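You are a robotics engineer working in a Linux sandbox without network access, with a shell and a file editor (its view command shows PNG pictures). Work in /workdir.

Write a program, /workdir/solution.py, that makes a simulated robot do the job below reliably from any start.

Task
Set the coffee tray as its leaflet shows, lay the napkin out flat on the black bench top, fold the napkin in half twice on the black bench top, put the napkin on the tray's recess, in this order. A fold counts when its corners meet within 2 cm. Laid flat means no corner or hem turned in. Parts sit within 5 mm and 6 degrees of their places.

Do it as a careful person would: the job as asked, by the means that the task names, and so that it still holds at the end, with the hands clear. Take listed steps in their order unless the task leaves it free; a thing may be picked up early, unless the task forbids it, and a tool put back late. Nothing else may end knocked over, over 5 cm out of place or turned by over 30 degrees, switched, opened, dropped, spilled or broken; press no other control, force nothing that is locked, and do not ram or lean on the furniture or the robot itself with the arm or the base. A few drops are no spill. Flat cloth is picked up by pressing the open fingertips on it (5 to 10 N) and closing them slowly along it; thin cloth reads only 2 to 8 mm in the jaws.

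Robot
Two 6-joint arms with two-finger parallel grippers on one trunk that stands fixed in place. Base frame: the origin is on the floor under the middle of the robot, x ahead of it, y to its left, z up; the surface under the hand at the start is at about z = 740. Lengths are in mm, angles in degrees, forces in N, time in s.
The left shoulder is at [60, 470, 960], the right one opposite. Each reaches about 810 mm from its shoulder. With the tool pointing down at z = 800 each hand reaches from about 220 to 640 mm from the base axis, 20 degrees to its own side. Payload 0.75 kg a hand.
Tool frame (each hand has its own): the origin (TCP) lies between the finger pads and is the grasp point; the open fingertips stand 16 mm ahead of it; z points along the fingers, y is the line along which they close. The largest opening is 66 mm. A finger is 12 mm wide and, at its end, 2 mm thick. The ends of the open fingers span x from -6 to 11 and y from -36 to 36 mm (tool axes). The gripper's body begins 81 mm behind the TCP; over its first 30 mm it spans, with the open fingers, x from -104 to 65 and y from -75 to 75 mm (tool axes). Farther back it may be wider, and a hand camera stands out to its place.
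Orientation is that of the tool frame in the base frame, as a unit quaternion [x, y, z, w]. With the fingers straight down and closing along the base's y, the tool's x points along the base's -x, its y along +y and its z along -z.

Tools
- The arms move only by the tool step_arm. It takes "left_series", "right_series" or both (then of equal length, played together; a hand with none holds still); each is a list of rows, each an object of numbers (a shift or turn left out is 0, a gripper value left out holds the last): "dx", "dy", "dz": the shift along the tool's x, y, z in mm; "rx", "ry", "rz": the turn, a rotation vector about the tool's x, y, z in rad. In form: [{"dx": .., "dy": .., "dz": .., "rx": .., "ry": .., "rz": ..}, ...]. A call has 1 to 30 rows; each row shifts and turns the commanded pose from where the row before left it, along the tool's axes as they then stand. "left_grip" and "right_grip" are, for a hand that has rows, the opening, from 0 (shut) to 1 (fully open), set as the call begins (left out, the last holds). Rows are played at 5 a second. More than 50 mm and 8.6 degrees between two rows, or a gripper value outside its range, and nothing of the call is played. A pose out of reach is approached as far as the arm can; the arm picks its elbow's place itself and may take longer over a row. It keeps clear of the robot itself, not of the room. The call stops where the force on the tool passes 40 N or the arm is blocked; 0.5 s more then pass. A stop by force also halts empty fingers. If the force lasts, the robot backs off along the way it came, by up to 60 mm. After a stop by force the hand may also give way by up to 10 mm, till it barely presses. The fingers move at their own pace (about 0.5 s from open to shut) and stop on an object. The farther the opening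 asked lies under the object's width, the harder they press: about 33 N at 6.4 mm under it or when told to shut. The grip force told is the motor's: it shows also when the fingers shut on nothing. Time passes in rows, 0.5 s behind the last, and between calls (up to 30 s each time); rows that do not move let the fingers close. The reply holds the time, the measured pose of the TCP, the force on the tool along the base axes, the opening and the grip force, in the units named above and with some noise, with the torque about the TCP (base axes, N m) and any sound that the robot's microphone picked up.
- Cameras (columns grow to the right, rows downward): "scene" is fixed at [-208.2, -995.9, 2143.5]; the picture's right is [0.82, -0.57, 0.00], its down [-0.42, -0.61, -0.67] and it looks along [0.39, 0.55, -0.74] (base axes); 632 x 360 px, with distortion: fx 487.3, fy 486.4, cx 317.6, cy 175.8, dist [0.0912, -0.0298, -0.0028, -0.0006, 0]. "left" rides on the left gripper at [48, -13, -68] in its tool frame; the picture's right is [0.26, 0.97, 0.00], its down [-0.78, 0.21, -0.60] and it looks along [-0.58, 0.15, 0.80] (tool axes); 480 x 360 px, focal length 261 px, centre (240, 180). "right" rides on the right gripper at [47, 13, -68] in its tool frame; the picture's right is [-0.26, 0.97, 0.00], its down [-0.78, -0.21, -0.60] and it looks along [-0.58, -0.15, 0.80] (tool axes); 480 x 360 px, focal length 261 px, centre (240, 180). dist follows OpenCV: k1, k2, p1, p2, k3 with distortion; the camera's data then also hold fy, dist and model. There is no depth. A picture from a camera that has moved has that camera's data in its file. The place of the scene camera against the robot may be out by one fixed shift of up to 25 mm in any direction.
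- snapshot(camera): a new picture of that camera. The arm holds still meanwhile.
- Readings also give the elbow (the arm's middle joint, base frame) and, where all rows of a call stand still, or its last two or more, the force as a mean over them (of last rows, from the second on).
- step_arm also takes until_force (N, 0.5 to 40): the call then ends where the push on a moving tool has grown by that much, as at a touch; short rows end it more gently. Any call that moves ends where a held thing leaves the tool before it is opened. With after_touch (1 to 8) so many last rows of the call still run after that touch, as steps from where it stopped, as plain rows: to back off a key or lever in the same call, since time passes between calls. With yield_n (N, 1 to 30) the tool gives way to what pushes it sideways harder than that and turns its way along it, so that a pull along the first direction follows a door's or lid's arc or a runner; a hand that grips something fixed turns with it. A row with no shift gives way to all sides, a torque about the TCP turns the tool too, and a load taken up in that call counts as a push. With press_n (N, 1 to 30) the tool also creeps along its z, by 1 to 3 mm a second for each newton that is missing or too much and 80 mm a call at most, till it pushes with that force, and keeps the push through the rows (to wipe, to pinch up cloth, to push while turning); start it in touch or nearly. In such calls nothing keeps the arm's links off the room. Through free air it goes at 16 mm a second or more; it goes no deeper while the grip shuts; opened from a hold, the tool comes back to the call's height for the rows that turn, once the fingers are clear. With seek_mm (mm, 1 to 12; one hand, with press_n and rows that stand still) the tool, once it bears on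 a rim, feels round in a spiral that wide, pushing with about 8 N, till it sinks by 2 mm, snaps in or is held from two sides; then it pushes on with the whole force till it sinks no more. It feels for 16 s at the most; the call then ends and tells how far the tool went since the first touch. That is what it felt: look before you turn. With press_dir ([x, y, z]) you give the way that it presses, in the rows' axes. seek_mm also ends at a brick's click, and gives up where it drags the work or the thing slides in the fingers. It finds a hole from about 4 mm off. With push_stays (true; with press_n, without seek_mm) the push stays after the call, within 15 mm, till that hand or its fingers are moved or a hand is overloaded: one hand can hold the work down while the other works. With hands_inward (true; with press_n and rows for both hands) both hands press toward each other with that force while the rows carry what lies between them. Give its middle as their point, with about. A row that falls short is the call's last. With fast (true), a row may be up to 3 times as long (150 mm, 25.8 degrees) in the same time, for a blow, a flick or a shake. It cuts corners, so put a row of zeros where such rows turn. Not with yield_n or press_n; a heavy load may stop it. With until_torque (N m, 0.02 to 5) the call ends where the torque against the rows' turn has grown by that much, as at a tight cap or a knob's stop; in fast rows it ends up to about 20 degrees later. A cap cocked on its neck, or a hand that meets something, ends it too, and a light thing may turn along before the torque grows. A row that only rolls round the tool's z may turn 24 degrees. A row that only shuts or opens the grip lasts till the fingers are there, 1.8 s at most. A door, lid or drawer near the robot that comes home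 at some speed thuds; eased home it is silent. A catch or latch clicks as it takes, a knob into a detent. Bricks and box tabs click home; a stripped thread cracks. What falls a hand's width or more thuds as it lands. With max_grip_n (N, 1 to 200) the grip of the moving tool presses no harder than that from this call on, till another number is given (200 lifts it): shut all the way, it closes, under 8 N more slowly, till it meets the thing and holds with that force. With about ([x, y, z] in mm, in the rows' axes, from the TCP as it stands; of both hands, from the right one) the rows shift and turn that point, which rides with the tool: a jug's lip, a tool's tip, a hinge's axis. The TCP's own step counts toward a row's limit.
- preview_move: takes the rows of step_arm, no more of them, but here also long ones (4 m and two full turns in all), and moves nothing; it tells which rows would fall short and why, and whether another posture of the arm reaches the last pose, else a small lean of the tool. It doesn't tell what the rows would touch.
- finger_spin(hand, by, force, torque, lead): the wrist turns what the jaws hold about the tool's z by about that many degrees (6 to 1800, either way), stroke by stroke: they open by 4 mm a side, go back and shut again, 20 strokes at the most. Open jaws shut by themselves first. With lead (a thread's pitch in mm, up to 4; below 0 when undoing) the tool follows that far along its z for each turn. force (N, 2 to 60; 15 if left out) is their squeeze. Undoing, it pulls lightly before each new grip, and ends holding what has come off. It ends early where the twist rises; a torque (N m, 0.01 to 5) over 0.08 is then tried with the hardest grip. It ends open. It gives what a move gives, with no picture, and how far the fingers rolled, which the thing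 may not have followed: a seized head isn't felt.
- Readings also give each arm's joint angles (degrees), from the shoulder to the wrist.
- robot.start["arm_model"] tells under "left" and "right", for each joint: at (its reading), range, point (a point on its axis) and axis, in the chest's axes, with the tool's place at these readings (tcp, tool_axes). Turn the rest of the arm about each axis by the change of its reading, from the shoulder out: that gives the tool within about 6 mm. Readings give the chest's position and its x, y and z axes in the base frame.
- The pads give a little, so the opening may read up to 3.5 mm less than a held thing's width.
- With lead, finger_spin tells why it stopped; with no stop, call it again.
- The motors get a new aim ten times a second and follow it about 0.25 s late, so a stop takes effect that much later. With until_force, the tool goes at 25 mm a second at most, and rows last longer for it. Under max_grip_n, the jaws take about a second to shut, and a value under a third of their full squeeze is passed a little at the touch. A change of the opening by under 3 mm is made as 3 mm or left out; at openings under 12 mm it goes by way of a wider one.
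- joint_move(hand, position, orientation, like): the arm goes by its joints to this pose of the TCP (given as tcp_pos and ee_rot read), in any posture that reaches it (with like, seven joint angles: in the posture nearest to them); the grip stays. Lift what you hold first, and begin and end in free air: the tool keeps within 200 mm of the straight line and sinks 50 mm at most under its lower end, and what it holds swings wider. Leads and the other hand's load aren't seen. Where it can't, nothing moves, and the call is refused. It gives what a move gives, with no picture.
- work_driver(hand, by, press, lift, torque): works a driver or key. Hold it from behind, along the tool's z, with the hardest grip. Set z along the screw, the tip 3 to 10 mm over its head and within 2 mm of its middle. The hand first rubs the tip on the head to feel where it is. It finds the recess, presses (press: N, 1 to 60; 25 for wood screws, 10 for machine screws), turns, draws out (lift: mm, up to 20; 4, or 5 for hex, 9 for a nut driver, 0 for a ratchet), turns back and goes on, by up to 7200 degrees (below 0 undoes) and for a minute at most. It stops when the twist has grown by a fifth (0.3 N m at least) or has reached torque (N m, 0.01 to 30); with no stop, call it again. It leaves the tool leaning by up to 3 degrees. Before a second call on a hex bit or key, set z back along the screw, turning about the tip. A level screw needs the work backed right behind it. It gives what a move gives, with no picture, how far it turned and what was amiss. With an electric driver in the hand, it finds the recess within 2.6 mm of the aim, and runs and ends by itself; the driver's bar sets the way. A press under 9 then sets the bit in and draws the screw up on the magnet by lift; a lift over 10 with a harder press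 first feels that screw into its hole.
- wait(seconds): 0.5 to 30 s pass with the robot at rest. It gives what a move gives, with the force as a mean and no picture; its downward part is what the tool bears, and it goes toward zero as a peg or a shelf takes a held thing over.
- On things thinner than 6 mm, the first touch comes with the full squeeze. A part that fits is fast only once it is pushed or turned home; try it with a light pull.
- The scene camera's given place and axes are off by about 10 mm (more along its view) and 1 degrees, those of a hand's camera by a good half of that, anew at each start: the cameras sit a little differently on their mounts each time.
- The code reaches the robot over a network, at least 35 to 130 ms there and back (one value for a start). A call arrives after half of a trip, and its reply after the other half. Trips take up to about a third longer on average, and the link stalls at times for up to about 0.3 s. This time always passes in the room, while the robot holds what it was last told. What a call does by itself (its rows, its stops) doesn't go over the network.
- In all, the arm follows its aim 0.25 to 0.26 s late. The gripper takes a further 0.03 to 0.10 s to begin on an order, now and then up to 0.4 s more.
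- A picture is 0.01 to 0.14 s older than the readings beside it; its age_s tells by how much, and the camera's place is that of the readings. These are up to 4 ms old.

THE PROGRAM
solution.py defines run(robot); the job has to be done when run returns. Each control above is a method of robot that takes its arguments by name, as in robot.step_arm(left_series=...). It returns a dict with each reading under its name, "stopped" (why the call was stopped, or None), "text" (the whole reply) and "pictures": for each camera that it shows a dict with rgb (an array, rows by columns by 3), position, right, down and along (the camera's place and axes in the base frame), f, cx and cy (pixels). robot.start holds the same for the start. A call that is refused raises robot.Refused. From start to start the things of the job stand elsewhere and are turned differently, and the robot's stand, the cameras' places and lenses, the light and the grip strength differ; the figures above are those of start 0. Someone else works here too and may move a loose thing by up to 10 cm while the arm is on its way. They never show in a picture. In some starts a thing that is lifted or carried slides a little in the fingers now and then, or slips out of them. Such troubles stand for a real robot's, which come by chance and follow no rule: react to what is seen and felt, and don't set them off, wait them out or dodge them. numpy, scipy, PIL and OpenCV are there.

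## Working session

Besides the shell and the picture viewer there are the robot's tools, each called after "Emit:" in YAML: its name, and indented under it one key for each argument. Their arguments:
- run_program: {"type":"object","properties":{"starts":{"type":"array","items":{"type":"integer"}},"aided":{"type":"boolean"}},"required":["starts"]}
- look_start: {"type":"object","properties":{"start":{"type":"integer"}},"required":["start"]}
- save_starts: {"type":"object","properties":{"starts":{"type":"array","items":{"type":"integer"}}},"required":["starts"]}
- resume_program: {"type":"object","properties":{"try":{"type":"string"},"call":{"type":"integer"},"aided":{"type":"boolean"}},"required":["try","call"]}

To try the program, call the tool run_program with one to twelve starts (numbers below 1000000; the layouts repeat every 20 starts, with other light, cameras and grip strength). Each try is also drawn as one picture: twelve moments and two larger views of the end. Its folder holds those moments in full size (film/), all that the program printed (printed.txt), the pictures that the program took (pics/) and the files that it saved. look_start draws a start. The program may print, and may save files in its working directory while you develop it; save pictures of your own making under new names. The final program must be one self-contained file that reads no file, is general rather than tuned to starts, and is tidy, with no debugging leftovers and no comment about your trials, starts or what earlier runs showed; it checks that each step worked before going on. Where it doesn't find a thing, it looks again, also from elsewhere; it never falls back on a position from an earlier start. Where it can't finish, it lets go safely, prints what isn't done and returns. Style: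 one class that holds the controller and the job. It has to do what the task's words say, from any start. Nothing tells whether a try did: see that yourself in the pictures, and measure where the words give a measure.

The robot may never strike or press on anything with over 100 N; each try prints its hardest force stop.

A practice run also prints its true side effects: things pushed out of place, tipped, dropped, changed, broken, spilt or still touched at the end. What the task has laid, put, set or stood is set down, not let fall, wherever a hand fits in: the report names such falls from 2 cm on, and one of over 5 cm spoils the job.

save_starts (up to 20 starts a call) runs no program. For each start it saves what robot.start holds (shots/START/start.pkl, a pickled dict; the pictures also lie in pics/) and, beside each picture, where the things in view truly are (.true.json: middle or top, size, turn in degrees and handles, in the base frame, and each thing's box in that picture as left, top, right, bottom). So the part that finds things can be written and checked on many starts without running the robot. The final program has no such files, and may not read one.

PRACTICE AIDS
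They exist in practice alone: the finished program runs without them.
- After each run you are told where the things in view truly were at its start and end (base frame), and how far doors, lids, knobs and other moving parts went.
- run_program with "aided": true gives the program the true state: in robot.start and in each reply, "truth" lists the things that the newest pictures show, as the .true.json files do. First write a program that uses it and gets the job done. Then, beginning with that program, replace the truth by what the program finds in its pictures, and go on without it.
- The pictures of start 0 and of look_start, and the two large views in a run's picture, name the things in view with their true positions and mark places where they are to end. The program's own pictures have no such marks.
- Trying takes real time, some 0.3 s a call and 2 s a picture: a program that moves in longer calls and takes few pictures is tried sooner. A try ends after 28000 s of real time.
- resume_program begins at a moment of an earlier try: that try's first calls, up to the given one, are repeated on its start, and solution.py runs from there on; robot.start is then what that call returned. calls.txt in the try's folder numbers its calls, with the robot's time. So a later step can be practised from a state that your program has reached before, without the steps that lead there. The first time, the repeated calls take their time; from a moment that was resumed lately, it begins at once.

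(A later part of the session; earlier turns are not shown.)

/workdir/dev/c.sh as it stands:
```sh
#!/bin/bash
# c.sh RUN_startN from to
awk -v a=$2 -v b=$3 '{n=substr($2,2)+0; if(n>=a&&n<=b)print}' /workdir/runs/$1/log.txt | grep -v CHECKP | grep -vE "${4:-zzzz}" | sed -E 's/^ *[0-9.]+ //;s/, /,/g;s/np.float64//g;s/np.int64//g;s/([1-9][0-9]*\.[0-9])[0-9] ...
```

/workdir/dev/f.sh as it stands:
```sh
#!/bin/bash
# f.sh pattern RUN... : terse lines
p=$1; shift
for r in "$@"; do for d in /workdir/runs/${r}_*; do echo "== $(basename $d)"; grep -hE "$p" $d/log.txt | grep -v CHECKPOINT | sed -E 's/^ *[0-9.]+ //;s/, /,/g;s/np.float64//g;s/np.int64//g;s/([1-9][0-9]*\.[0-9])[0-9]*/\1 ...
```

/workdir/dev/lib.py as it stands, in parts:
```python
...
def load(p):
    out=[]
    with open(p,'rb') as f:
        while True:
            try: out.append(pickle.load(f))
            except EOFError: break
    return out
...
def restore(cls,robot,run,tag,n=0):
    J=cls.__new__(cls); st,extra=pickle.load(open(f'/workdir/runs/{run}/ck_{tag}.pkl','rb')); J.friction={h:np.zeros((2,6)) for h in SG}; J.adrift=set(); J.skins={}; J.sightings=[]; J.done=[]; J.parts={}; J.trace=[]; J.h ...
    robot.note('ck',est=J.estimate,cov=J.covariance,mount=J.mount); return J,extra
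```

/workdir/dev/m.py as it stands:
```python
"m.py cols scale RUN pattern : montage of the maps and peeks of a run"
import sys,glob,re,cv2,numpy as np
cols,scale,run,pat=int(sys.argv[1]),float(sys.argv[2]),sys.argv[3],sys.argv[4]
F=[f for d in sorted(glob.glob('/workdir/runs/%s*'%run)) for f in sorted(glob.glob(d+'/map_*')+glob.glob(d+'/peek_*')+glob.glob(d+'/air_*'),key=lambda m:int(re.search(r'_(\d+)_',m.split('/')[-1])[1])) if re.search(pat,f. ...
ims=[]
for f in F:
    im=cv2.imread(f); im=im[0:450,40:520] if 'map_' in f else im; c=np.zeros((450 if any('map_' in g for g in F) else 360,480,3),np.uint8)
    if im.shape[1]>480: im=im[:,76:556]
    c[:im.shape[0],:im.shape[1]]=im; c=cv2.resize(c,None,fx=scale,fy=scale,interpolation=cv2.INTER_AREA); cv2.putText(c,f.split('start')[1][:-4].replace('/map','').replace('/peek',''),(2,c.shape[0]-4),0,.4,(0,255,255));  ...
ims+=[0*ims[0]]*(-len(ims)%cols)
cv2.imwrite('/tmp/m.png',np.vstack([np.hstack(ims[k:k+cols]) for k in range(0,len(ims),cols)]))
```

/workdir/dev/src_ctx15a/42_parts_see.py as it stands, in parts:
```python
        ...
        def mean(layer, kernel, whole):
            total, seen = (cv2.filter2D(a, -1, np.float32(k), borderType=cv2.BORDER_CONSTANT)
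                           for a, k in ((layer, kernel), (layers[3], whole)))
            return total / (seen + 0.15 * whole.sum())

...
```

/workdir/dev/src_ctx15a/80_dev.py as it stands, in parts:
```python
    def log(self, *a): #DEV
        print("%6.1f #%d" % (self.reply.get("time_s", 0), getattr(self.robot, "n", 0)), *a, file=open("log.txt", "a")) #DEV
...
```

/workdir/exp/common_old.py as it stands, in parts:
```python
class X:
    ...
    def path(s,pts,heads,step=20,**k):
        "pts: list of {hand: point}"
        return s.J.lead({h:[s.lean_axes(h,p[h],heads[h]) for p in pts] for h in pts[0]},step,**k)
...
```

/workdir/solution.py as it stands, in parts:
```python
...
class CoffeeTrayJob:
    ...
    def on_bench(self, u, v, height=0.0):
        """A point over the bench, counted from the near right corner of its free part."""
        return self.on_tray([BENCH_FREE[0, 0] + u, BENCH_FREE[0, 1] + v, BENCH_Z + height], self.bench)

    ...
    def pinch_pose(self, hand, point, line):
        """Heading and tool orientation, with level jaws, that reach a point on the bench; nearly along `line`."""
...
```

View /tmp/m.png

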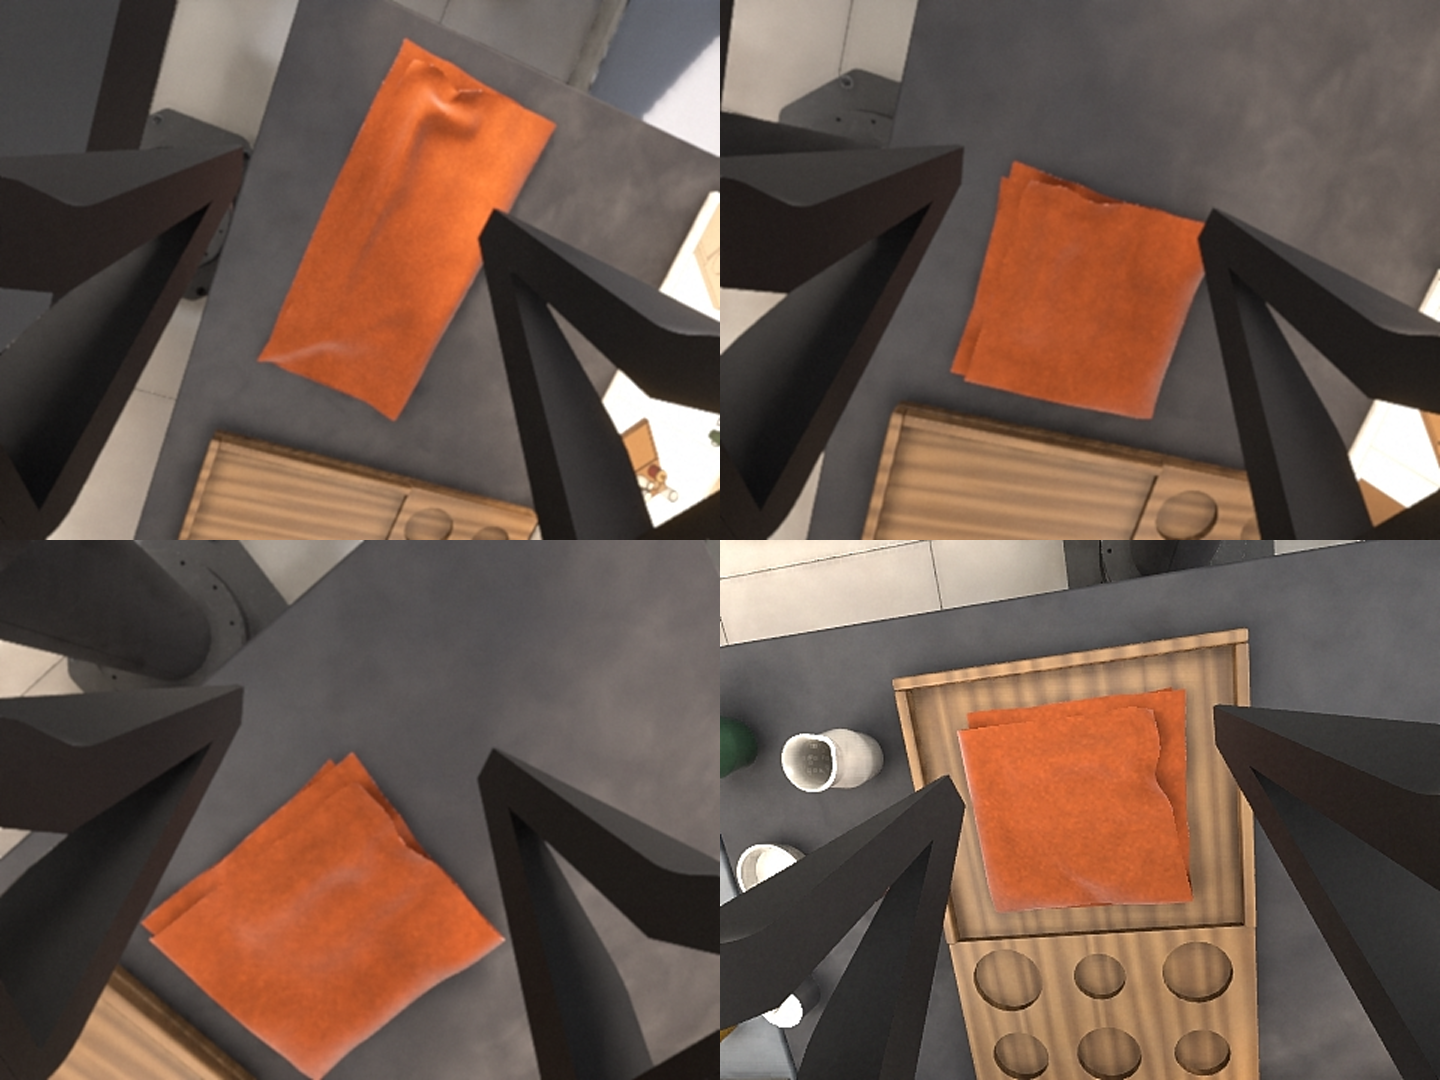

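```bash
cd /workdir; cat > /tmp/r.py <<'E'
import sys,pickle,numpy as np,json
sys.path.insert(0,'/workdir/dev')
ns={}
exec(open('/workdir/solution.py').read(),ns)
from lib import *
class R:
    start={}
    def note(s,*a,**k): pass
for run in ('093_start5','093_start0','093_start13'):
    import glob,os
    f=sorted(glob.glob('/workdir/runs/%s/ck_c*.pkl'%run))
    if not f: print('none',run); continue
    J,_=restore(ns['CoffeeTrayJob'],R(),run,os.path.basename(f[0])[3:-4])
    print(run,J.on_bench(0,0))
    J.room_beside=lambda *a:999
    for line in (75,90,105):
        print('line',line)
        for v in (30,45,60,80,100):
            row=[]
            for u in range(60,300,20):
                p=J.pinch_pose('right',J.on_bench(u,v),line)
                row.append('   --  ' if p is None else '%3d/%3d'%(p[0]-line,np.degrees(np.arccos(-p[1][2,2]))))
            print(v,' '.join(row))
E
ls -d runs/093*; python3 /tmp/r.py
```

```text
runs/093_start0
runs/093_start1
runs/093_start13
runs/093_start2
runs/093_start3
runs/093_start4
runs/093_start5
runs/093_start7
093_start5 [251.68 -54.77 740.  ]
line 75
30   0/  0   0/  0   0/  0   0/  0   0/  0   0/  0   0/  0   0/  3   0/  6   0/  9    --      --  
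45   0/  0   0/  0   0/  0   0/  0   0/  0   0/  0   0/  0   0/  6   0/  9  -6/ 11 -48/ 18 -71/ 29
60   0/  0   0/  0   0/  0   0/  0   0/  0   0/  0   0/  6   0/  9   0/ 11  -6/ 15 -18/ 21 -30/ 24
80   0/  0   0/  0   0/  0   0/  0   0/  3   0/  6   0/  9   0/ 11   0/ 18   0/ 21 -12/ 24 -24/ 27
100   0/  0   0/  0   0/  3   0/  3   0/  6   0/ 11   0/ 15   0/ 18   0/ 24   0/ 27  -6/ 33 -11/ 36
line 90
30   0/  0   0/  0   0/  0   0/  0   0/  0   0/  0   0/  0   0/  3   0/  6 -180/ 12    --      --  
45   0/  0   0/  0   0/  0   0/  0   0/  0   0/  0   0/  0   0/  6  -6/  9 -24/ 11 -60/ 18 -83/ 27
60   0/  0   0/  0   0/  0   0/  0   0/  0   0/  0   0/  6   0/  9  -6/ 15 -18/ 18 -30/ 21 -42/ 24
80   0/  0   0/  0   0/  0   0/  0   0/  3   0/  6   0/ 11   0/ 15   0/ 21 -18/ 21 -24/ 24 -36/ 29
100   0/  0   0/  0   0/  3   0/  6   0/  9   0/ 11   0/ 18   0/ 21   0/ 27 -12/ 29 -18/ 33 -29/ 36
line 105
30   0/  0   0/  0   0/  0   0/  0   0/  0   0/  0   0/  0   0/  3   0/  9 -30/  9    --      --  
45   0/  0   0/  0   0/  0   0/  0   0/  0   0/  0   0/  0   0/  6 -18/  9 -36/ 11 -78/ 18 -101/ 29
60   0/  0   0/  0   0/  0   0/  0   0/  0   0/  0   0/  6   0/ 11 -18/ 15 -36/ 15 -48/ 21 -60/ 24
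80   0/  0   0/  0   0/  0   0/  0   0/  3   0/  9   0/ 15   0/ 21 -18/ 21 -30/ 21 -42/ 24 -54/ 27
100   0/  0   0/  0   0/  0   0/  6   0/  9   0/ 15   0/ 21  -6/ 27 -11/ 29 -24/ 29 -36/ 33 -41/ 36
093_start0 [258.64  42.38 740.  ]
line 75
30   0/  3   0/  6   0/  9   0/ 11   6/ 15  12/ 21    --      --      --      --      --      --  
45   0/  9   0/  9   0/ 11   0/ 15   0/ 18   0/ 24   0/ 27    --      --      --      --      --  
60   0/ 11   0/ 15   0/ 18   0/ 21   0/ 24   0/ 27   0/ 33 -18/ 33    --      --      --      --  
80   0/ 18   0/ 21   0/ 24   0/ 27   0/ 29   0/ 33  -6/ 36    --      --      --      --      --  
100   0/ 24   0/ 24   0/ 29   0/ 33   0/ 36 -24/ 39    --      --      --      --      --      --  
line 90
30   0/  3   0/  6   0/  9   0/ 15   0/ 18   0/ 21    --      --      --      --      --      --  
45   0/  9   0/ 11   0/ 15   0/ 18   0/ 21   0/ 27 -12/ 27    --      --      --      --      --  
60   0/ 11   0/ 15   0/ 18   0/ 24   0/ 27   0/ 33  -6/ 36 -30/ 33    --      --      --      --  
80   0/ 18   0/ 21   0/ 24   0/ 29   0/ 36  -6/ 36 -24/ 36    --      --      --      --      --  
100   0/ 24   0/ 27   0/ 33  -6/ 36 -12/ 36 -42/ 39    --      --      --      --      --      --  
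line 105
30   0/  6   0/  9  -6/ 11  -6/ 15 -12/ 18 -18/ 21    --      --      --      --      --      --  
45   0/  9   0/ 11   0/ 18   0/ 24  -5/ 27 -12/ 27 -30/ 27    --      --      --      --      --  
60   0/ 15   0/ 18   0/ 24   0/ 29 -12/ 27 -18/ 29 -18/ 36 -48/ 33    --      --      --      --  
80   0/ 21   0/ 27   0/ 33 -12/ 29 -12/ 36 -24/ 36 -36/ 36    --      --      --      --      --  
100   0/ 29  -5/ 33 -12/ 33 -18/ 36 -30/ 36 -54/ 39    --      --      --      --      --      --  
093_start13 [256.41 144.69 740.  ]
line 75
30    --      --      --      --      --      --      --      --      --      --      --      --  
45    --      --      --      --      --      --      --      --      --      --      --      --  
60    --      --      --      --      --      --      --      --      --      --      --      --  
80    --      --      --      --      --      --      --      --      --      --      --      --  
100    --      --      --      --      --      --      --      --      --      --      --      --  
line 90
30    --      --      --      --      --      --      --      --      --      --      --      --  
45    --      --      --      --      --      --      --      --      --      --      --      --  
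60    --      --      --      --      --      --      --      --      --      --      --      --  
80    --      --      --      --      --      --      --      --      --      --      --      --  
100    --      --      --      --      --      --      --      --      --      --      --      --  
line 105
30    --      --      --      --      --      --      --      --      --      --      --      --  
45    --      --      --      --      --      --      --      --      --      --      --      --  
60    --      --      --      --      --      --      --      --      --      --      --      --  
80    --      --      --      --      --      --      --      --      --      --      --      --  
100    --      --      --      --      --      --      --      --      --      --      --      --  
```

```bash
cd /workdir; dev/f.sh '#[0-9]+ (caught|LAY)' 092 093 | cut -c1-60 | paste -sd' ' | fold -w 4000; dev/f.sh 'faults|DRAG' 093 | cut -c1-110
```

```text
== 092_start0 #25 caught 1.7 [ 0.3 -0.3  0.3] 254 [ 51.  39.  48.  88.  43 #33 LAY sideways 302 2 1.7 #81 LAY toward 239 1.4 1.4 == 092_start1 #25 caught 1.4 [ 0.  -0.7  4.7] 299 [ 53.  44.  48.  94.  42 #33 LAY sideways 346 1.8 1.4 #58 LAY toward 229 1.4 1.4 #83 LAY sideways 237 1.8 1.4 #107 LAY toward 346 2.4 1.4 #143 caught 1.4 [0.2 0.8 0.3] 300 [  49.   29.   72.  103.   #150 LAY sideways 348 1.8 1.4 == 092_start13 #24 caught 1.6 [ 0.9  0.5 -1.1] 273 [ 53.  37.  54.  90.  43 #32 LAY sideways 326 2 1.6 #57 LAY toward 229 1.6 1.4 #82 LAY sideways 343 2 1.3 #105 LAY toward 230 2.9 1.4 #141 caught 1.2 [-0.1  0.2 -0.5] 221 [ 61.  40.  40.  64.  2 #145 LAY sideways 207 1.7 1.3 == 092_start2 #25 caught 1.5 [ 0.3  0.1 -0. ] 255 [  47.   21.   77.  100. #35 LAY sideways 318 1.9 1.5 #69 LAY toward 181 2 1.5 #93 LAY sideways 252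 1.7 1.5 #117 LAY toward 342 2.2 1.5 == 092_start3 #24 caught 1.9 [-2.9  0.2  1.3] 276 [ 47.  31.  64.  94.  45 #33 LAY sideways 340 2.2 1.6 #59 LAY toward 241 1.6 1.6 == 092_start4 #27 caught 0 [ 4.4 -1.1  0.7] 337 [  51.   33.   75.  108.   #32 LAY sideways 348 1.8 0 #58 LAY toward 240 2.1 0 == 092_start5 #24 caught 1.3 [ 0.5  0.7 -0.9] 222 [ 49.  17.  78.  95.  45 #35 LAY sideways 316 2.2 1.3 #101 caught 1.5 [ 0.6 -0.5  4.2] 293 [  53.   30.   72.  102 #110 LAY sideways 348 0.8 1.5 #135 LAY toward 237 2 1.5 == 092_start7 #24 caught 1.4 [0.8 0.8 0.1] 313 [  48.   29.   77.  109.    #31 LAY sideways 349 1.9 1.4 #57 LAY toward 233 1.9 1.4 == 093_start0 #27 caught 1.4 [ 1.5 -1.9 -0.1] 259 [ 49.  33.  59.  93.  43 #38 LAY sideways 338 1.7 1.4 #74 LAY toward 237 1.4 1.4 #212 LAY toward 250 2 1.7 == 093_start1 #24 caught 1 [ 1.1  0.1 -0.2] 259 [ 50.  32.  61.  96.  43.  #30 LAY sideways 279 1.8 1 #55 LAY toward 199 2.4 1 #90 caught 1.8 [-1.   1.2 -1.2] 187 [ 61.  36.  38.  60.  25 #96 LAY sideways 205 3.1 1.4 #122 LAY toward 218 2.1 1.4 #159 caught 1.4 [0.7 0.3 1.2] 309 [  50.   27.   78.  107.   #165 LAY sideways 337 2.1 1.4 #191 LAY toward 240 2.1 1.4 == 093_start13 #24 caught 0.8 [ 0.5  0.6 -0.9] 287 [ 51.  46.  41.  86.  43 #32 LAY sideways 340 2.2 0.7 #56 LAY toward 347 2.3 0.4 #97 caught 1.7 [-0.2  0.1 -1.5] 280 [ 56.  44.  42.  80.  22 #105 LAY sideways 319 2 1.7 #134 LAY toward 337 1.7 1.7 #167 caught 1 [1.  0.4 3.2] 311 [ 54.  42.  52.  95.  43. -9 #174 LAY sideways 336 1.3 1 #197 LAY toward 227 2.2 1 == 093_start2 #25 caught 1.9 [-0.6 -0.2  2.8] 213 [ 47.  20.  71.  92.  43 #34 LAY sideways 259 2.4 2 #68 LAY toward 344 2 0 #104 caught 1.4 [-1.2 -0.2  2.4] 219 [ 46.  20.  70.  91.  4 #115 LAY sideways 296 2.6 1.4 #144 LAY toward 267 1.9 1.4 == 093_start3 #28 caught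 1.6 [-0.1  0.1  0.2] 180 [ 50.  29.  51.  78.  46 #33 LAY sideways 186 2.5 1.6 #57 LAY toward 245 1.9 1.6 #121 LAY toward 250 1.9 1.9 #236 LAY toward 250 1.6 2.2 == 093_start4 #39 caught 1.8 [ 0.3 -0.4 -0.7] 191 [ 57.  39.  37.  58.  28 #45 LAY sideways 209 3.5 1.4 #76 LAY toward 312 2.1 1.4 #110 caught 2.1 [-0.5 -0.4  4.3] 241 [ 48.  35.  52.  89.  4 #115 LAY sideways 265 1.8 2.1 #139 LAY toward 233 1.8 2.1 == 093_start5 #24 caught 1.7 [ 0.7  0.7 -1.7] 278 [  46.   24.   78.  102. #31 LAY sideways 327 2.2 1.7 #55 LAY toward 218 2.1 1.7 == 093_start7 #25 caught 1.7 [1.1 1.  2.7] 272 [ 50.  34.  60.  97.  45. - #35 LAY sideways 336 2.2 1.7 #60 LAY toward 223 1.7 1.7 #94 caught 1.7 [-0.2 -0.4  3.7] 221 [ 44.  22.  69.  94.  46 #103 LAY sideways 289 1.4 1.7 #132 LAY toward 286 2.2 1.4
== 093_start0
#92 faults 0.82 [7.6 0.6 0.6 0.5] [234. 293. 265. 273.] [26.  0.  3.  6.] [395. 358.]
#92 DRAG 0 [7.2 6.6 3.2 6.2] [0 0 1 1]
#104 faults 0.84 [3.  0.5 0.4 0.5] [245. 281. 287. 271.] [24.  0.  0.  2.] [401. 364.]
#104 DRAG 1 [6.6 6.3 2.3 5.2] [1 0 0 1]
#117 faults 0.91 [3.  0.6 0.4 0.4] [262. 291. 290. 272.] [8. 0. 0. 1.] [401. 387.]
#117 DRAG 2 [6.  3.9 1.9 3.5] [1 0 0 1]
#128 faults 0.92 [0.5 0.6 0.4 0.5] [267. 291. 290. 280.] [13.  0.  0.  2.] [413. 384.]
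#128 DRAG 1 [2.3 4.  1.2 3.6] [1 0 0 1]
#139 faults 0.95 [0.6 0.6 0.4 0.5] [284. 290. 290. 265.] [1. 0. 0. 0.] [403. 395.]
#139 DRAG 3 [3.  2.7 1.8 3.3] [1 0 0 0]
#151 faults 0.97 [0.9 0.5 0.4 0.4] [282. 290. 295. 279.] [0. 0. 0. 2.] [408. 403.]
#151 DRAG 2 [2.6 2.2 1.4 2. ] [1 0 0 1]
#162 faults 0.96 [0.4 0.6 0.5 0.5] [278. 291. 294. 283.] [3. 0. 0. 3.] [414. 396.]
#162 DRAG 3 [1.6 2.8 0.9 2.4] [1 0 0 0]
#174 faults 0.97 [0.4 0.6 0.5 0.4] [283. 290. 295. 287.] [0. 0. 0. 2.] [413. 403.]
#228 faults 0.84 [0.8 0.8 0.7 0.3] [250. 297. 243. 281.] [ 1.  0.  0. 19.] [401. 358.]
#228 DRAG 3 [4.5 6.3 3.6 7.1] [0 0 0 0]
#243 faults 0.89 [0.9 0.5 0.8 1.2] [284. 299. 253. 278.] [ 0.  0.  4. 23.] [405. 382.]
#243 DRAG 1 [3.5 3.3 3.1 6.3] [1 0 0 1]
#254 faults 0.91 [0.9 0.6 1.  1.4] [289. 300. 254. 279.] [ 0.  0.  3. 23.] [407. 385.]
#254 DRAG 3 [3.1 3.  3.1 6.2] [1 0 0 0]
#271 faults 0.91 [0.5 0.6 0.5 3. ] [284. 292. 267. 281.] [ 0.  0.  0. 24.] [409. 385.]
#271 DRAG 1 [2.9 3.3 2.2 7.4] [1 0 1 1]
#284 faults 0.92 [0.8 0.5 0.6 1.3] [290. 293. 268. 278.] [ 0.  0.  0. 23.] [411. 387.]
#284 DRAG 2 [2.8 2.9 2.  5.6] [1 0 0 1]
#295 faults 0.93 [0.6 0.6 0.4 3. ] [284. 294. 269. 276.] [ 0.  0.  0. 14.] [413. 380.]
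#295 DRAG 3 [2.2 3.6 1.7 7.2] [1 0 1 0]
#306 faults 0.94 [0.5 0.5 0.4 3. ] [286. 291. 272. 276.] [0. 0. 0. 7.] [410. 385.]
#306 DRAG 1 [2.  3.2 1.9 6.6] [1 0 1 1]
#317 faults 0.96 [0.6 0.6 0.5 3. ] [288. 290. 268. 283.] [0. 0. 0. 0.] [411. 387.]
#317 DRAG 1 [1.8 3.1 2.  6.4] [1 0 1 1]
#329 faults 0.98 [0.7 0.5 0.5 0.6] [289. 293. 286. 275.] [0. 0. 0. 0.] [413. 395.]
#329 DRAG 1 [2.  2.4 1.3 3.2] [1 0 1 1]
#340 faults 0.98 [0.6 0.5 0.5 1. ] [286. 293. 286. 280.] [0. 0. 0. 0.] [413. 397.]
== 093_start1
#207 faults 0.91 [1.  0.5 0.7 0.9] [287. 281. 279. 279.] [4. 5. 0. 6.] [397. 400.]
#207 DRAG 3 [3.2 2.5 3.1 3.2] [0 0 0 0]
#222 faults 0.93 [1.  0.6 0.7 0.8] [286. 277. 284. 286.] [3. 6. 0. 6.] [398. 404.]
#222 DRAG 2 [3.  2.5 3.  2.5] [1 0 0 1]
#234 faults 0.95 [1.  0.5 0.6 0.7] [289. 290. 290. 283.] [3. 0. 0. 5.] [412. 403.]
== 093_start13
== 093_start2
#162 faults 0.87 [2.3 0.9 0.5 0.3] [232. 289. 273. 275.] [0. 0. 9. 0.] [370. 385.]
#162 DRAG 2 [8.2 5.4 4.7 4. ] [1 0 0 1]
#174 faults 0.90 [3.3 0.8 0.9 0.4] [249. 292. 276. 272.] [ 0.  0. 10.  0.] [383. 386.]
#174 DRAG 0 [7.6 4.5 4.  3.9] [0 0 1 1]
#185 faults 0.91 [2.  0.9 0.6 0.4] [260. 286. 270. 282.] [ 0.  0. 13.  0.] [388. 389.]
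#185 DRAG 1 [5.6 4.3 3.7 3.6] [1 0 0 1]
#196 faults 0.94 [0.4 0.6 0.5 0.4] [285. 294. 277. 279.] [ 0.  0. 10.  3.] [404. 399.]
#196 DRAG 3 [2.2 2.4 2.2 2.8] [0 0 0 0]
#208 faults 0.94 [1.2 0.8 0.9 0.4] [269. 293. 281. 283.] [ 0.  0. 10.  0.] [396. 400.]
#208 DRAG 0 [4.  2.9 3.1 2.6] [0 0 0 0]
#221 faults 0.94 [0.5 0.8 0.6 0.4] [285. 286. 278. 286.] [ 0.  0. 10.  4.] [406. 396.]
#221 DRAG 1 [2.1 2.9 2.3 2.7] [1 0 0 0]
#236 faults 0.94 [0.5 1.9 0.6 0.4] [294. 268. 282. 281.] [0. 2. 8. 4.] [406. 390.]
#236 DRAG 3 [1.8 4.8 2.7 3.2] [1 1 0 0]
#248 faults 0.95 [0.7 0.6 0.7 0.4] [278. 289. 284. 286.] [0. 0. 7. 2.] [403. 400.]
== 093_start3
#73 faults 0.88 [0.8 0.7 0.2 2.2] [284. 285. 265. 270.] [ 0.  0.  2. 13.] [407. 373.]
#73 DRAG 3 [2.8 4.5 2.3 7. ] [0 0 1 0]
#88 faults 0.96 [0.7 0.6 0.4 0.7] [286. 282. 290. 290.] [0. 1. 3. 2.] [411. 401.]
#139 faults 0.90 [0.4 0.7 0.2 0.7] [279. 291. 266. 270.] [ 0.  0.  0. 11.] [409. 372.]
#139 DRAG 3 [2.4 4.4 1.9 5.5] [0 0 0 0]
#153 faults 0.91 [0.3 0.7 3.  2.1] [286. 287. 270. 268.] [ 0.  0.  0. 13.] [409. 376.]
#153 DRAG 1 [2.1 4.1 4.7 6.6] [1 0 1 1]
#165 faults 0.95 [0.5 0.7 0.3 1.1] [291. 292. 268. 278.] [0. 0. 0. 0.] [411. 386.]
#165 DRAG 3 [1.8 3.2 1.8 4.7] [0 0 0 0]
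#178 faults 0.97 [0.5 0.7 0.2 1.3] [286. 289. 282. 284.] [0. 0. 0. 0.] [411. 396.]
#178 DRAG 1 [1.7 2.8 1.4 3.6] [1 0 1 1]
#193 faults 0.98 [0.5 0.7 0.3 0.6] [290. 292. 288. 280.] [0. 1. 0. 0.] [412. 401.]
#193 DRAG 0 [1.7 2.2 1.2 2.5] [0 0 0 0]
#205 faults 0.98 [0.6 0.7 0.3 0.8] [294. 289. 285. 284.] [0. 1. 1. 0.] [417. 397.]
#252 faults 0.93 [0.3 1.3 0.7 1.1] [280. 291. 282. 281.] [ 0.  0.  0. 17.] [415. 387.]
#252 DRAG 3 [2.  4.1 1.5 4.6] [0 0 1 0]
#265 faults 0.94 [0.5 1.3 1.  0.7] [282. 289. 281. 292.] [ 0.  0.  2. 14.] [414. 394.]
#265 DRAG 1 [2.  3.6 2.  3.6] [1 0 1 1]
#280 faults 0.99 [0.3 0.9 0.6 0.9] [287. 292. 288. 284.] [0. 0. 0. 0.] [416. 398.]
#334 faults 0.94 [0.6 1.1 0.8 1.1] [274. 291. 280. 270.] [0. 0. 0. 0.] [402. 387.]
#334 DRAG 3 [3.2 4.  2.6 4.6] [0 0 1 0]
#348 faults 0.98 [1.2 1.3 3.  0.6] [278. 288. 289. 285.] [0. 0. 1. 0.] [407. 399.]
#348 DRAG 1 [2.9 3.4 4.3 2.5] [1 0 1 1]
#359 faults 0.99 [1.  0.9 0.7 1. ] [284. 292. 289. 280.] [0. 0. 0. 0.] [410. 399.]
#359 DRAG 0 [2.5 2.7 1.6 3. ] [0 0 0 0]
#375 faults 0.99 [0.3 1.1 0.8 0.9] [287. 289. 288. 287.] [0. 0. 1. 0.] [417. 397.]
#375 DRAG 1 [1.  3.1 1.3 2.9] [0 0 0 1]
#390 faults 0.99 [0.7 0.7 0.7 1.1] [291. 292. 290. 279.] [0. 1. 0. 0.] [414. 401.]
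#390 DRAG 3 [1.6 2.2 1.3 3. ] [1 0 0 0]
#406 faults 0.99 [0.3 0.9 0.6 0.9] [286. 291. 291. 286.] [0. 0. 0. 0.] [416. 400.]
#461 faults 0.93 [0.5 1.  0.8 1.1] [275. 292. 283. 266.] [0. 0. 0. 3.] [404. 385.]
#461 DRAG 1 [3.1 4.  2.3 4.7] [0 0 0 1]
#476 faults 0.99 [0.7 0.8 0.8 1.1] [285. 294. 289. 279.] [0. 0. 0. 0.] [411. 400.]
#476 DRAG 3 [2.1 2.5 1.6 3.2] [1 0 0 0]
#489 faults 0.99 [0.8 1.  0.6 0.7] [281. 292. 291. 284.] [0. 0. 0. 0.] [411. 401.]
#489 DRAG 0 [2.2 2.8 1.4 2.5] [0 0 0 1]
#504 faults 0.99 [0.3 0.9 0.8 0.7] [288. 292. 288. 287.] [0. 0. 0. 0.] [416. 400.]
#504 DRAG 2 [1.  2.5 1.3 2.5] [1 0 0 1]
#519 faults 0.99 [0.2 0.8 0.6 0.9] [287. 293. 291. 282.] [0. 0. 0. 0.] [418. 398.]
#519 DRAG 1 [1.  2.6 0.9 2.9] [0 0 1 1]
#534 faults 0.99 [0.5 0.7 0.7 1. ] [291. 294. 292. 276.] [0. 0. 0. 0.] [413. 401.]
== 093_start4
#156 faults 0.79 [1.6 0.6 0.4 0.5] [257. 231. 287. 282.] [3. 0. 0. 9.] [386. 358.]
#156 DRAG 1 [5.5 7.9 4.9 5.3] [0 0 0 1]
#168 faults 0.84 [1.4 0.5 0.4 0.6] [278. 226. 289. 283.] [0. 2. 0. 4.] [393. 367.]
#168 DRAG 1 [4.  6.7 4.4 4.7] [1 0 0 0]
#181 faults 0.85 [1.4 0.3 0.3 0.7] [279. 228. 291. 285.] [2. 3. 0. 0.] [395. 369.]
#181 DRAG 3 [3.9 6.3 4.2 4.5] [1 0 0 0]
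#194 faults 0.87 [0.8 1.2 0.3 0.5] [276. 230. 294. 291.] [0. 2. 0. 6.] [394. 375.]
#194 DRAG 2 [3.4 6.8 4.  3.8] [0 0 0 0]
#206 faults 0.88 [0.6 1.2 0.3 0.4] [272. 233. 295. 289.] [0. 2. 0. 0.] [397. 369.]
#206 DRAG 1 [3.1 7.2 3.8 4. ] [0 0 0 0]
#217 faults 0.88 [0.9 0.7 0.9 0.3] [284. 227. 283. 287.] [0. 0. 2. 0.] [393. 370.]
== 093_start5
#72 faults 0.90 [0.8 0.7 0.6 1.3] [275. 288. 260. 269.] [0. 0. 0. 3.] [398. 374.]
#72 DRAG 3 [3.7 4.6 3.4 6.2] [0 0 1 0]
#84 faults 0.97 [0.6 0.7 0.6 1.7] [283. 281. 271. 293.] [0. 0. 0. 0.] [405. 393.]
#84 DRAG 1 [2.1 3.3 2.8 4.2] [0 0 1 1]
#95 faults 0.98 [0.4 0.6 0.7 0.4] [289. 289. 288. 283.] [0. 0. 0. 5.] [409. 403.]
#126 faults 0.93 [0.5 0.7 0.8 1. ] [281. 286. 281. 273.] [1. 0. 0. 6.] [404. 388.]
#126 DRAG 1 [2.7 3.5 2.5 4.3] [0 0 1 1]
#141 faults 0.97 [0.3 0.6 0.9 0.8] [293. 288. 283. 278.] [0. 0. 0. 4.] [407. 401.]
#141 DRAG 3 [1.8 2.2 2.4 2.9] [1 0 0 0]
#154 faults 0.99 [0.5 0.7 0.6 0.6] [289. 286. 289. 291.] [0. 0. 0. 4.] [413. 404.]
#186 faults 0.92 [1.7 0.6 0.6 0.7] [274. 290. 285. 280.] [8. 0. 0. 6.] [406. 392.]
#186 DRAG 2 [3.8 3.3 2.  3.3] [1 0 0 1]
#198 faults 0.97 [0.7 0.8 0.8 0.7] [284. 290. 289. 285.] [1. 0. 0. 4.] [414. 397.]
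== 093_start7
#148 faults 0.75 [0.7 0.6 0.5 1.3] [183. 298. 278. 286.] [ 4.  0.  0. 17.] [342. 393.]
#148 DRAG 2 [10.2  5.8  6.1  4.5] [1 1 0 1]
#160 faults 0.81 [1.  0.8 0.5 0.9] [192. 297. 287. 289.] [3. 0. 0. 3.] [348. 400.]
#160 DRAG 0 [9.2 5.3 5.5 2.6] [0 1 0 1]
#173 faults 0.80 [1.3 0.5 0.4 1.1] [198. 293. 278. 293.] [1. 0. 0. 2.] [352. 397.]
#173 DRAG 2 [8.9 5.  5.5 3.2] [1 1 0 1]
#185 faults 0.83 [1.3 1.1 0.4 0.9] [200. 293. 286. 288.] [0. 0. 0. 0.] [354. 398.]
#185 DRAG 2 [8.9 5.6 5.1 2.8] [1 1 0 1]
#197 faults 0.85 [1.8 0.9 0.4 0.9] [205. 297. 285. 289.] [3. 0. 1. 0.] [356. 401.]
#197 DRAG 0 [9.  4.9 4.9 2.6] [0 1 0 1]
#210 faults 0.84 [1.4 0.7 0.5 1. ] [210. 294. 277. 292.] [2. 0. 1. 0.] [360. 397.]
#210 DRAG 2 [8.1 4.9 5.  3.2] [1 1 0 1]
#223 faults 0.86 [2.3 1.  0.5 1. ] [212. 293. 287. 283.] [0. 0. 0. 0.] [359. 397.]
```

```bash
cd /workdir; cat > dev/diags.py <<'E'
import sys,glob,re,numpy as np
for run in sys.argv[1:]:
  for d in sorted(glob.glob('/workdir/runs/%s_*'%run)):
    out=[]
    for l in open(d+'/log.txt'):
        m=re.search(r'#(\d+) TRUTH survey ([\d.]+) (\[\[.*\]\]) ([\d.]+)',l)
        if m and float(m[2])>0.955:
            C=np.array(eval(m[3]),float)[:,:2]; k=int(C.sum(1).argmin())
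            n=np.linalg.norm
            out.append('#%s k%d s%s o%s d%d/%d h%s'%(m[1],k,m[2],m[4],n(C[0]-C[2]),n(C[1]-C[3]),n(C-np.roll(C,-1,0),axis=1).round().astype(int).tolist()))
    if out: print(d.split('/')[-1]); print('\n'.join('  '+o for o in out[::max(1,len(out)//4)]))
E
python3 dev/diags.py 092 093 088; python3 - <<'E'
import json,glob,numpy as np
for f in sorted(glob.glob('/workdir/shots/[0-3]/pics/*scene*.true.json'))[:2]:
    t=json.load(open(f)); t=t if isinstance(t,list) else t.get('things',t)
    print([x for x in t if 'napkin' in x['name']])
E
```

```text
092_start0
  #115 k0 s0.97 o0.97 d413/402 h[285, 283, 294, 293]
092_start3
  #104 k2 s0.96 o0.96 d415/397 h[286, 289, 285, 292]
092_start4
  #93 k0 s0.97 o0.98 d410/408 h[294, 291, 284, 290]
092_start7
  #103 k0 s0.97 o0.97 d418/406 h[291, 290, 293, 293]
093_start0
  #151 k0 s0.97 o0.97 d412/404 h[282, 296, 293, 285]
  #162 k0 s0.96 o0.96 d416/398 h[282, 296, 296, 280]
  #174 k0 s0.97 o0.98 d415/403 h[285, 295, 293, 284]
  #317 k0 s0.96 o0.96 d415/388 h[266, 288, 296, 288]
  #329 k0 s0.98 o0.97 d415/397 h[275, 289, 297, 290]
  #340 k0 s0.98 o0.98 d415/400 h[280, 289, 297, 288]
093_start3
  #88 k2 s0.96 o0.95 d406/394 h[280, 276, 291, 286]
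  #205 k2 s0.98 o0.98 d412/389 h[286, 285, 281, 282]
  #359 k2 s0.99 o0.97 d402/387 h[286, 273, 278, 280]
  #406 k2 s0.99 o0.97 d406/389 h[285, 275, 284, 281]
  #504 k2 s0.99 o0.98 d408/389 h[285, 278, 284, 281]
093_start5
  #84 k2 s0.97 o0.96 d412/387 h[281, 279, 284, 287]
  #95 k2 s0.98 o0.96 d410/405 h[290, 284, 289, 290]
  #141 k2 s0.97 o0.96 d411/399 h[288, 277, 294, 288]
  #154 k2 s0.99 o0.98 d417/405 h[296, 290, 290, 287]
  #198 k2 s0.97 o0.96 d420/397 h[294, 285, 286, 292]
088_start0
  #260 k2 s0.96 o0.96 d385/393 h[283, 245, 281, 295]
  #272 k2 s0.97 o0.98 d408/391 h[283, 270, 283, 295]
  #286 k2 s0.98 o0.98 d414/392 h[281, 276, 291, 293]
  #299 k2 s0.98 o0.97 d413/394 h[281, 274, 293, 295]
088_start10
  #438 k1 s0.96 o0.96 d406/410 h[282, 292, 289, 290]
088_start5
  #305 k0 s0.98 o0.96 d415/408 h[293, 293, 292, 287]
  #330 k0 s0.98 o0.97 d417/406 h[289, 294, 295, 288]
  #346 k0 s0.99 o0.98 d420/408 h[295, 290, 293, 293]
  #431 k0 s0.97 o0.97 d416/400 h[288, 293, 292, 283]
[{'name': 'napkin', 'centre': [500.0, 206.0, 757.0], 'corners': [[453.0, 283.0, 741.0], [450.0, 119.0, 741.0], [533.0, 97.0, 742.0], [496.0, 313.0, 742.0]], 'top_z': 803.0, 'own_corners': [[496.0, 313.0, 742.0], [491.0, 222.0, 740.0], [450.0, 119.0, 741.0], [461.0, 116.0, 743.0]], 'lies_open': 0.21, 'box': [277, 143, 311, 177]}]
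[{'name': 'napkin', 'centre': [443.0, 202.0, 761.0], 'corners': [[356.0, 122.0, 753.0], [426.0, 77.0, 741.0], [493.0, 308.0, 741.0], [441.0, 294.0, 742.0]], 'top_z': 797.0, 'own_corners': [[493.0, 308.0, 741.0], [439.0, 227.0, 741.0], [359.0, 118.0, 741.0], [485.0, 200.0, 760.0]], 'lies_open': 0.23, 'box': [259, 191, 331, 250]}]
```

```bash
cd /workdir; dev/c.sh 093_start3 500 540 | head -12; dev/c.sh 093_start3 200 206; python3 dev/m.py 4 0.9 093_start3 '(205|406|504|534)_survey'
```

```text
#504 TRUTH survey 0.99 [[252,340,13],[293,58,18],[20,4,9],[-24,285,9]] 0.98 758
#504 faults 0.99 [0.3 0.9 0.8 0.7] [288. 292. 288. 287.] [0. 0. 0. 0.] [416. 400.]
#504 DRAG 2 [1. 2.5 1.3 2.5] [1 0 0 1]
#519 TRUTH survey 0.99 [[270,358,11],[304,72,18],[33,22,10],[-8,299,14]] 0.97 758
#519 faults 0.99 [0.2 0.8 0.6 0.9] [287. 293. 291. 282.] [0. 0. 0. 0.] [418. 398.]
#519 DRAG 1 [1. 2.6 0.9 2.9] [0 0 1 1]
#534 TRUTH survey 0.99 [[316,327,11],[351,41,19],[75,-1,13],[36,270,14]] 0.98 759
#534 faults 0.99 [0.5 0.7 0.7 1. ] [291. 294. 292. 276.] [0. 0. 0. 0.] [413. 401.]
#534 RESULT budget
#205 TRUTH survey 0.98 [[309,337,9],[307,51,14],[22,41,5],[27,322,13]] 0.98 754
#205 faults 0.98 [0.6 0.7 0.3 0.8] [294. 289. 285. 284.] [0. 1. 1. 0.] [417. 397.]
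```

View /tmp/m.png

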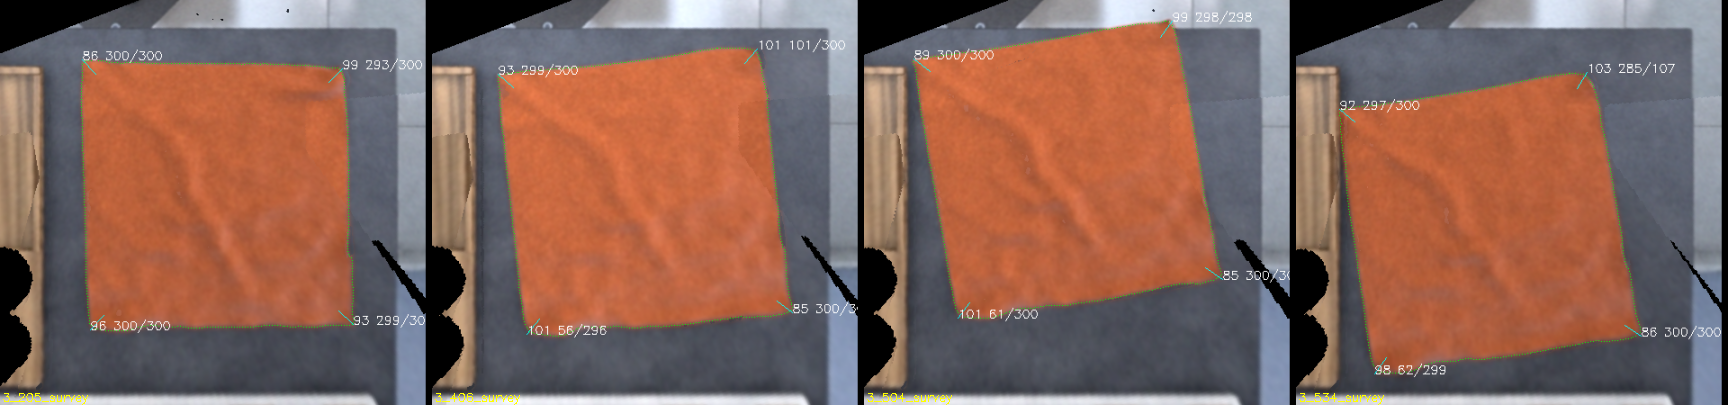

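```bash
cd /workdir; cat > dev/curl.py <<'E'
import sys,glob,re,numpy as np
for run in sys.argv[1:]:
  for d in sorted(glob.glob('/workdir/runs/%s_*'%run)):
    out=[]
    for l in open(d+'/log.txt'):
        m=re.search(r'#(\d+) TRUTH survey ([\d.]+) (\[\[.*\]\]) ([\d.]+)',l)
        if m and float(m[2])>0.78:
            C=np.array(eval(m[3]),float); k=int(C[:,:2].sum(1).argmin()); c=C[:,:2].mean(0)
            o=np.argsort((np.degrees(np.arctan2(*(C[:,:2]-c).T[::-1]))+180)%360)
            out.append(','.join('%d'%z for z in C[o,2]))
        m=re.search(r'DRAG (\d)',l)
        if m: out.append('<%s>'%m[1])
        if 'LAY toward' in l: out.append('|')
    if out: print(d.split('/')[-1],' '.join(out))
E
python3 dev/curl.py 093 092 | cut -c1-700
```

```text
093_start0 | 2,1,1,11 <0> 1,1,1,7 <1> 14,1,1,9 <2> 11,1,1,11 <1> 14,1,1,11 <3> 13,1,1,8 <2> 10,1,1,8 <3> 11,1,1,8 | 11,2,1,1 <3> 12,1,1,2 <1> 12,1,1,1 <3> -1,1,1,2 <1> 12,1,1,2 <2> 11,1,1,3 <3> 9,1,-1,3 <1> 12,1,1,3 <1> 12,1,1,8 <1> 12,1,1,12
093_start1 | | | 3,4,1,10 <3> 3,4,1,8 <2> 3,4,1,7
093_start13 | | |
093_start2 | | 6,1,1,6 <2> 1,1,1,6 <0> 1,1,1,5 <1> 1,1,1,5 <3> 1,1,1,2 <0> -4,1,1,3 <1> 1,1,1,3 <3> 1,1,1,2
093_start3 | 3,14,8,1 <3> 4,15,8,3 | 12,14,9,1 <3> 10,14,9,1 <1> 12,16,9,13 <3> 13,15,9,1 <1> 13,15,9,12 <0> 5,14,9,13 | 5,18,13,1 <3> 6,18,13,1 <1> 7,18,13,12 12,18,13,14 <3> 14,18,13,7 <1> 13,18,13,13 <0> 8,17,13,13 <1> 8,19,13,13 <3> 8,19,13,13 12,19,13,14 <1> 13,18,13,14 <3> 14,19,13,13 <0> 9,18,13,9 <2> 10,18,11,14 <1> 13,19,11,14
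093_start4 | | 1,1,1,1 <1> 1,1,1,1 <1> 1,1,1,1 <3> 1,2,1,1 <2> 1,5,1,1 <1> 1,1,1,1
093_start5 | 15,1,1,1 <3> 1,1,1,-9 <1> 1,1,1,1 9,1,1,1 <1> 4,1,1,1 <3> 5,1,1,1 15,1,1,1 <2> 7,1,1,1
093_start7 | | <2> 2,5,1,17 <0> 2,6,1,17 <2> 2,5,1,17 <2> 2,5,1,18 <0> 2,5,1,18 <2> 3,5,1,18
092_start0 | 1,1,2,9 1,1,2,9 <1> 1,1,2,11
092_start1 | |
092_start13 | |
092_start2 | |
092_start3 | 8,8,1,4 3,8,1,5 <3> 3,8,1,4 <1> 1,8,1,4
092_start4 | 23,1,9,5 4,1,9,5 <1> 1,2,9,4
092_start5 | 1,1,11,5
092_start7 | 1,1,3,8 1,1,3,8 <0> 4,1,3,5 <1> 4,1,3,3
```

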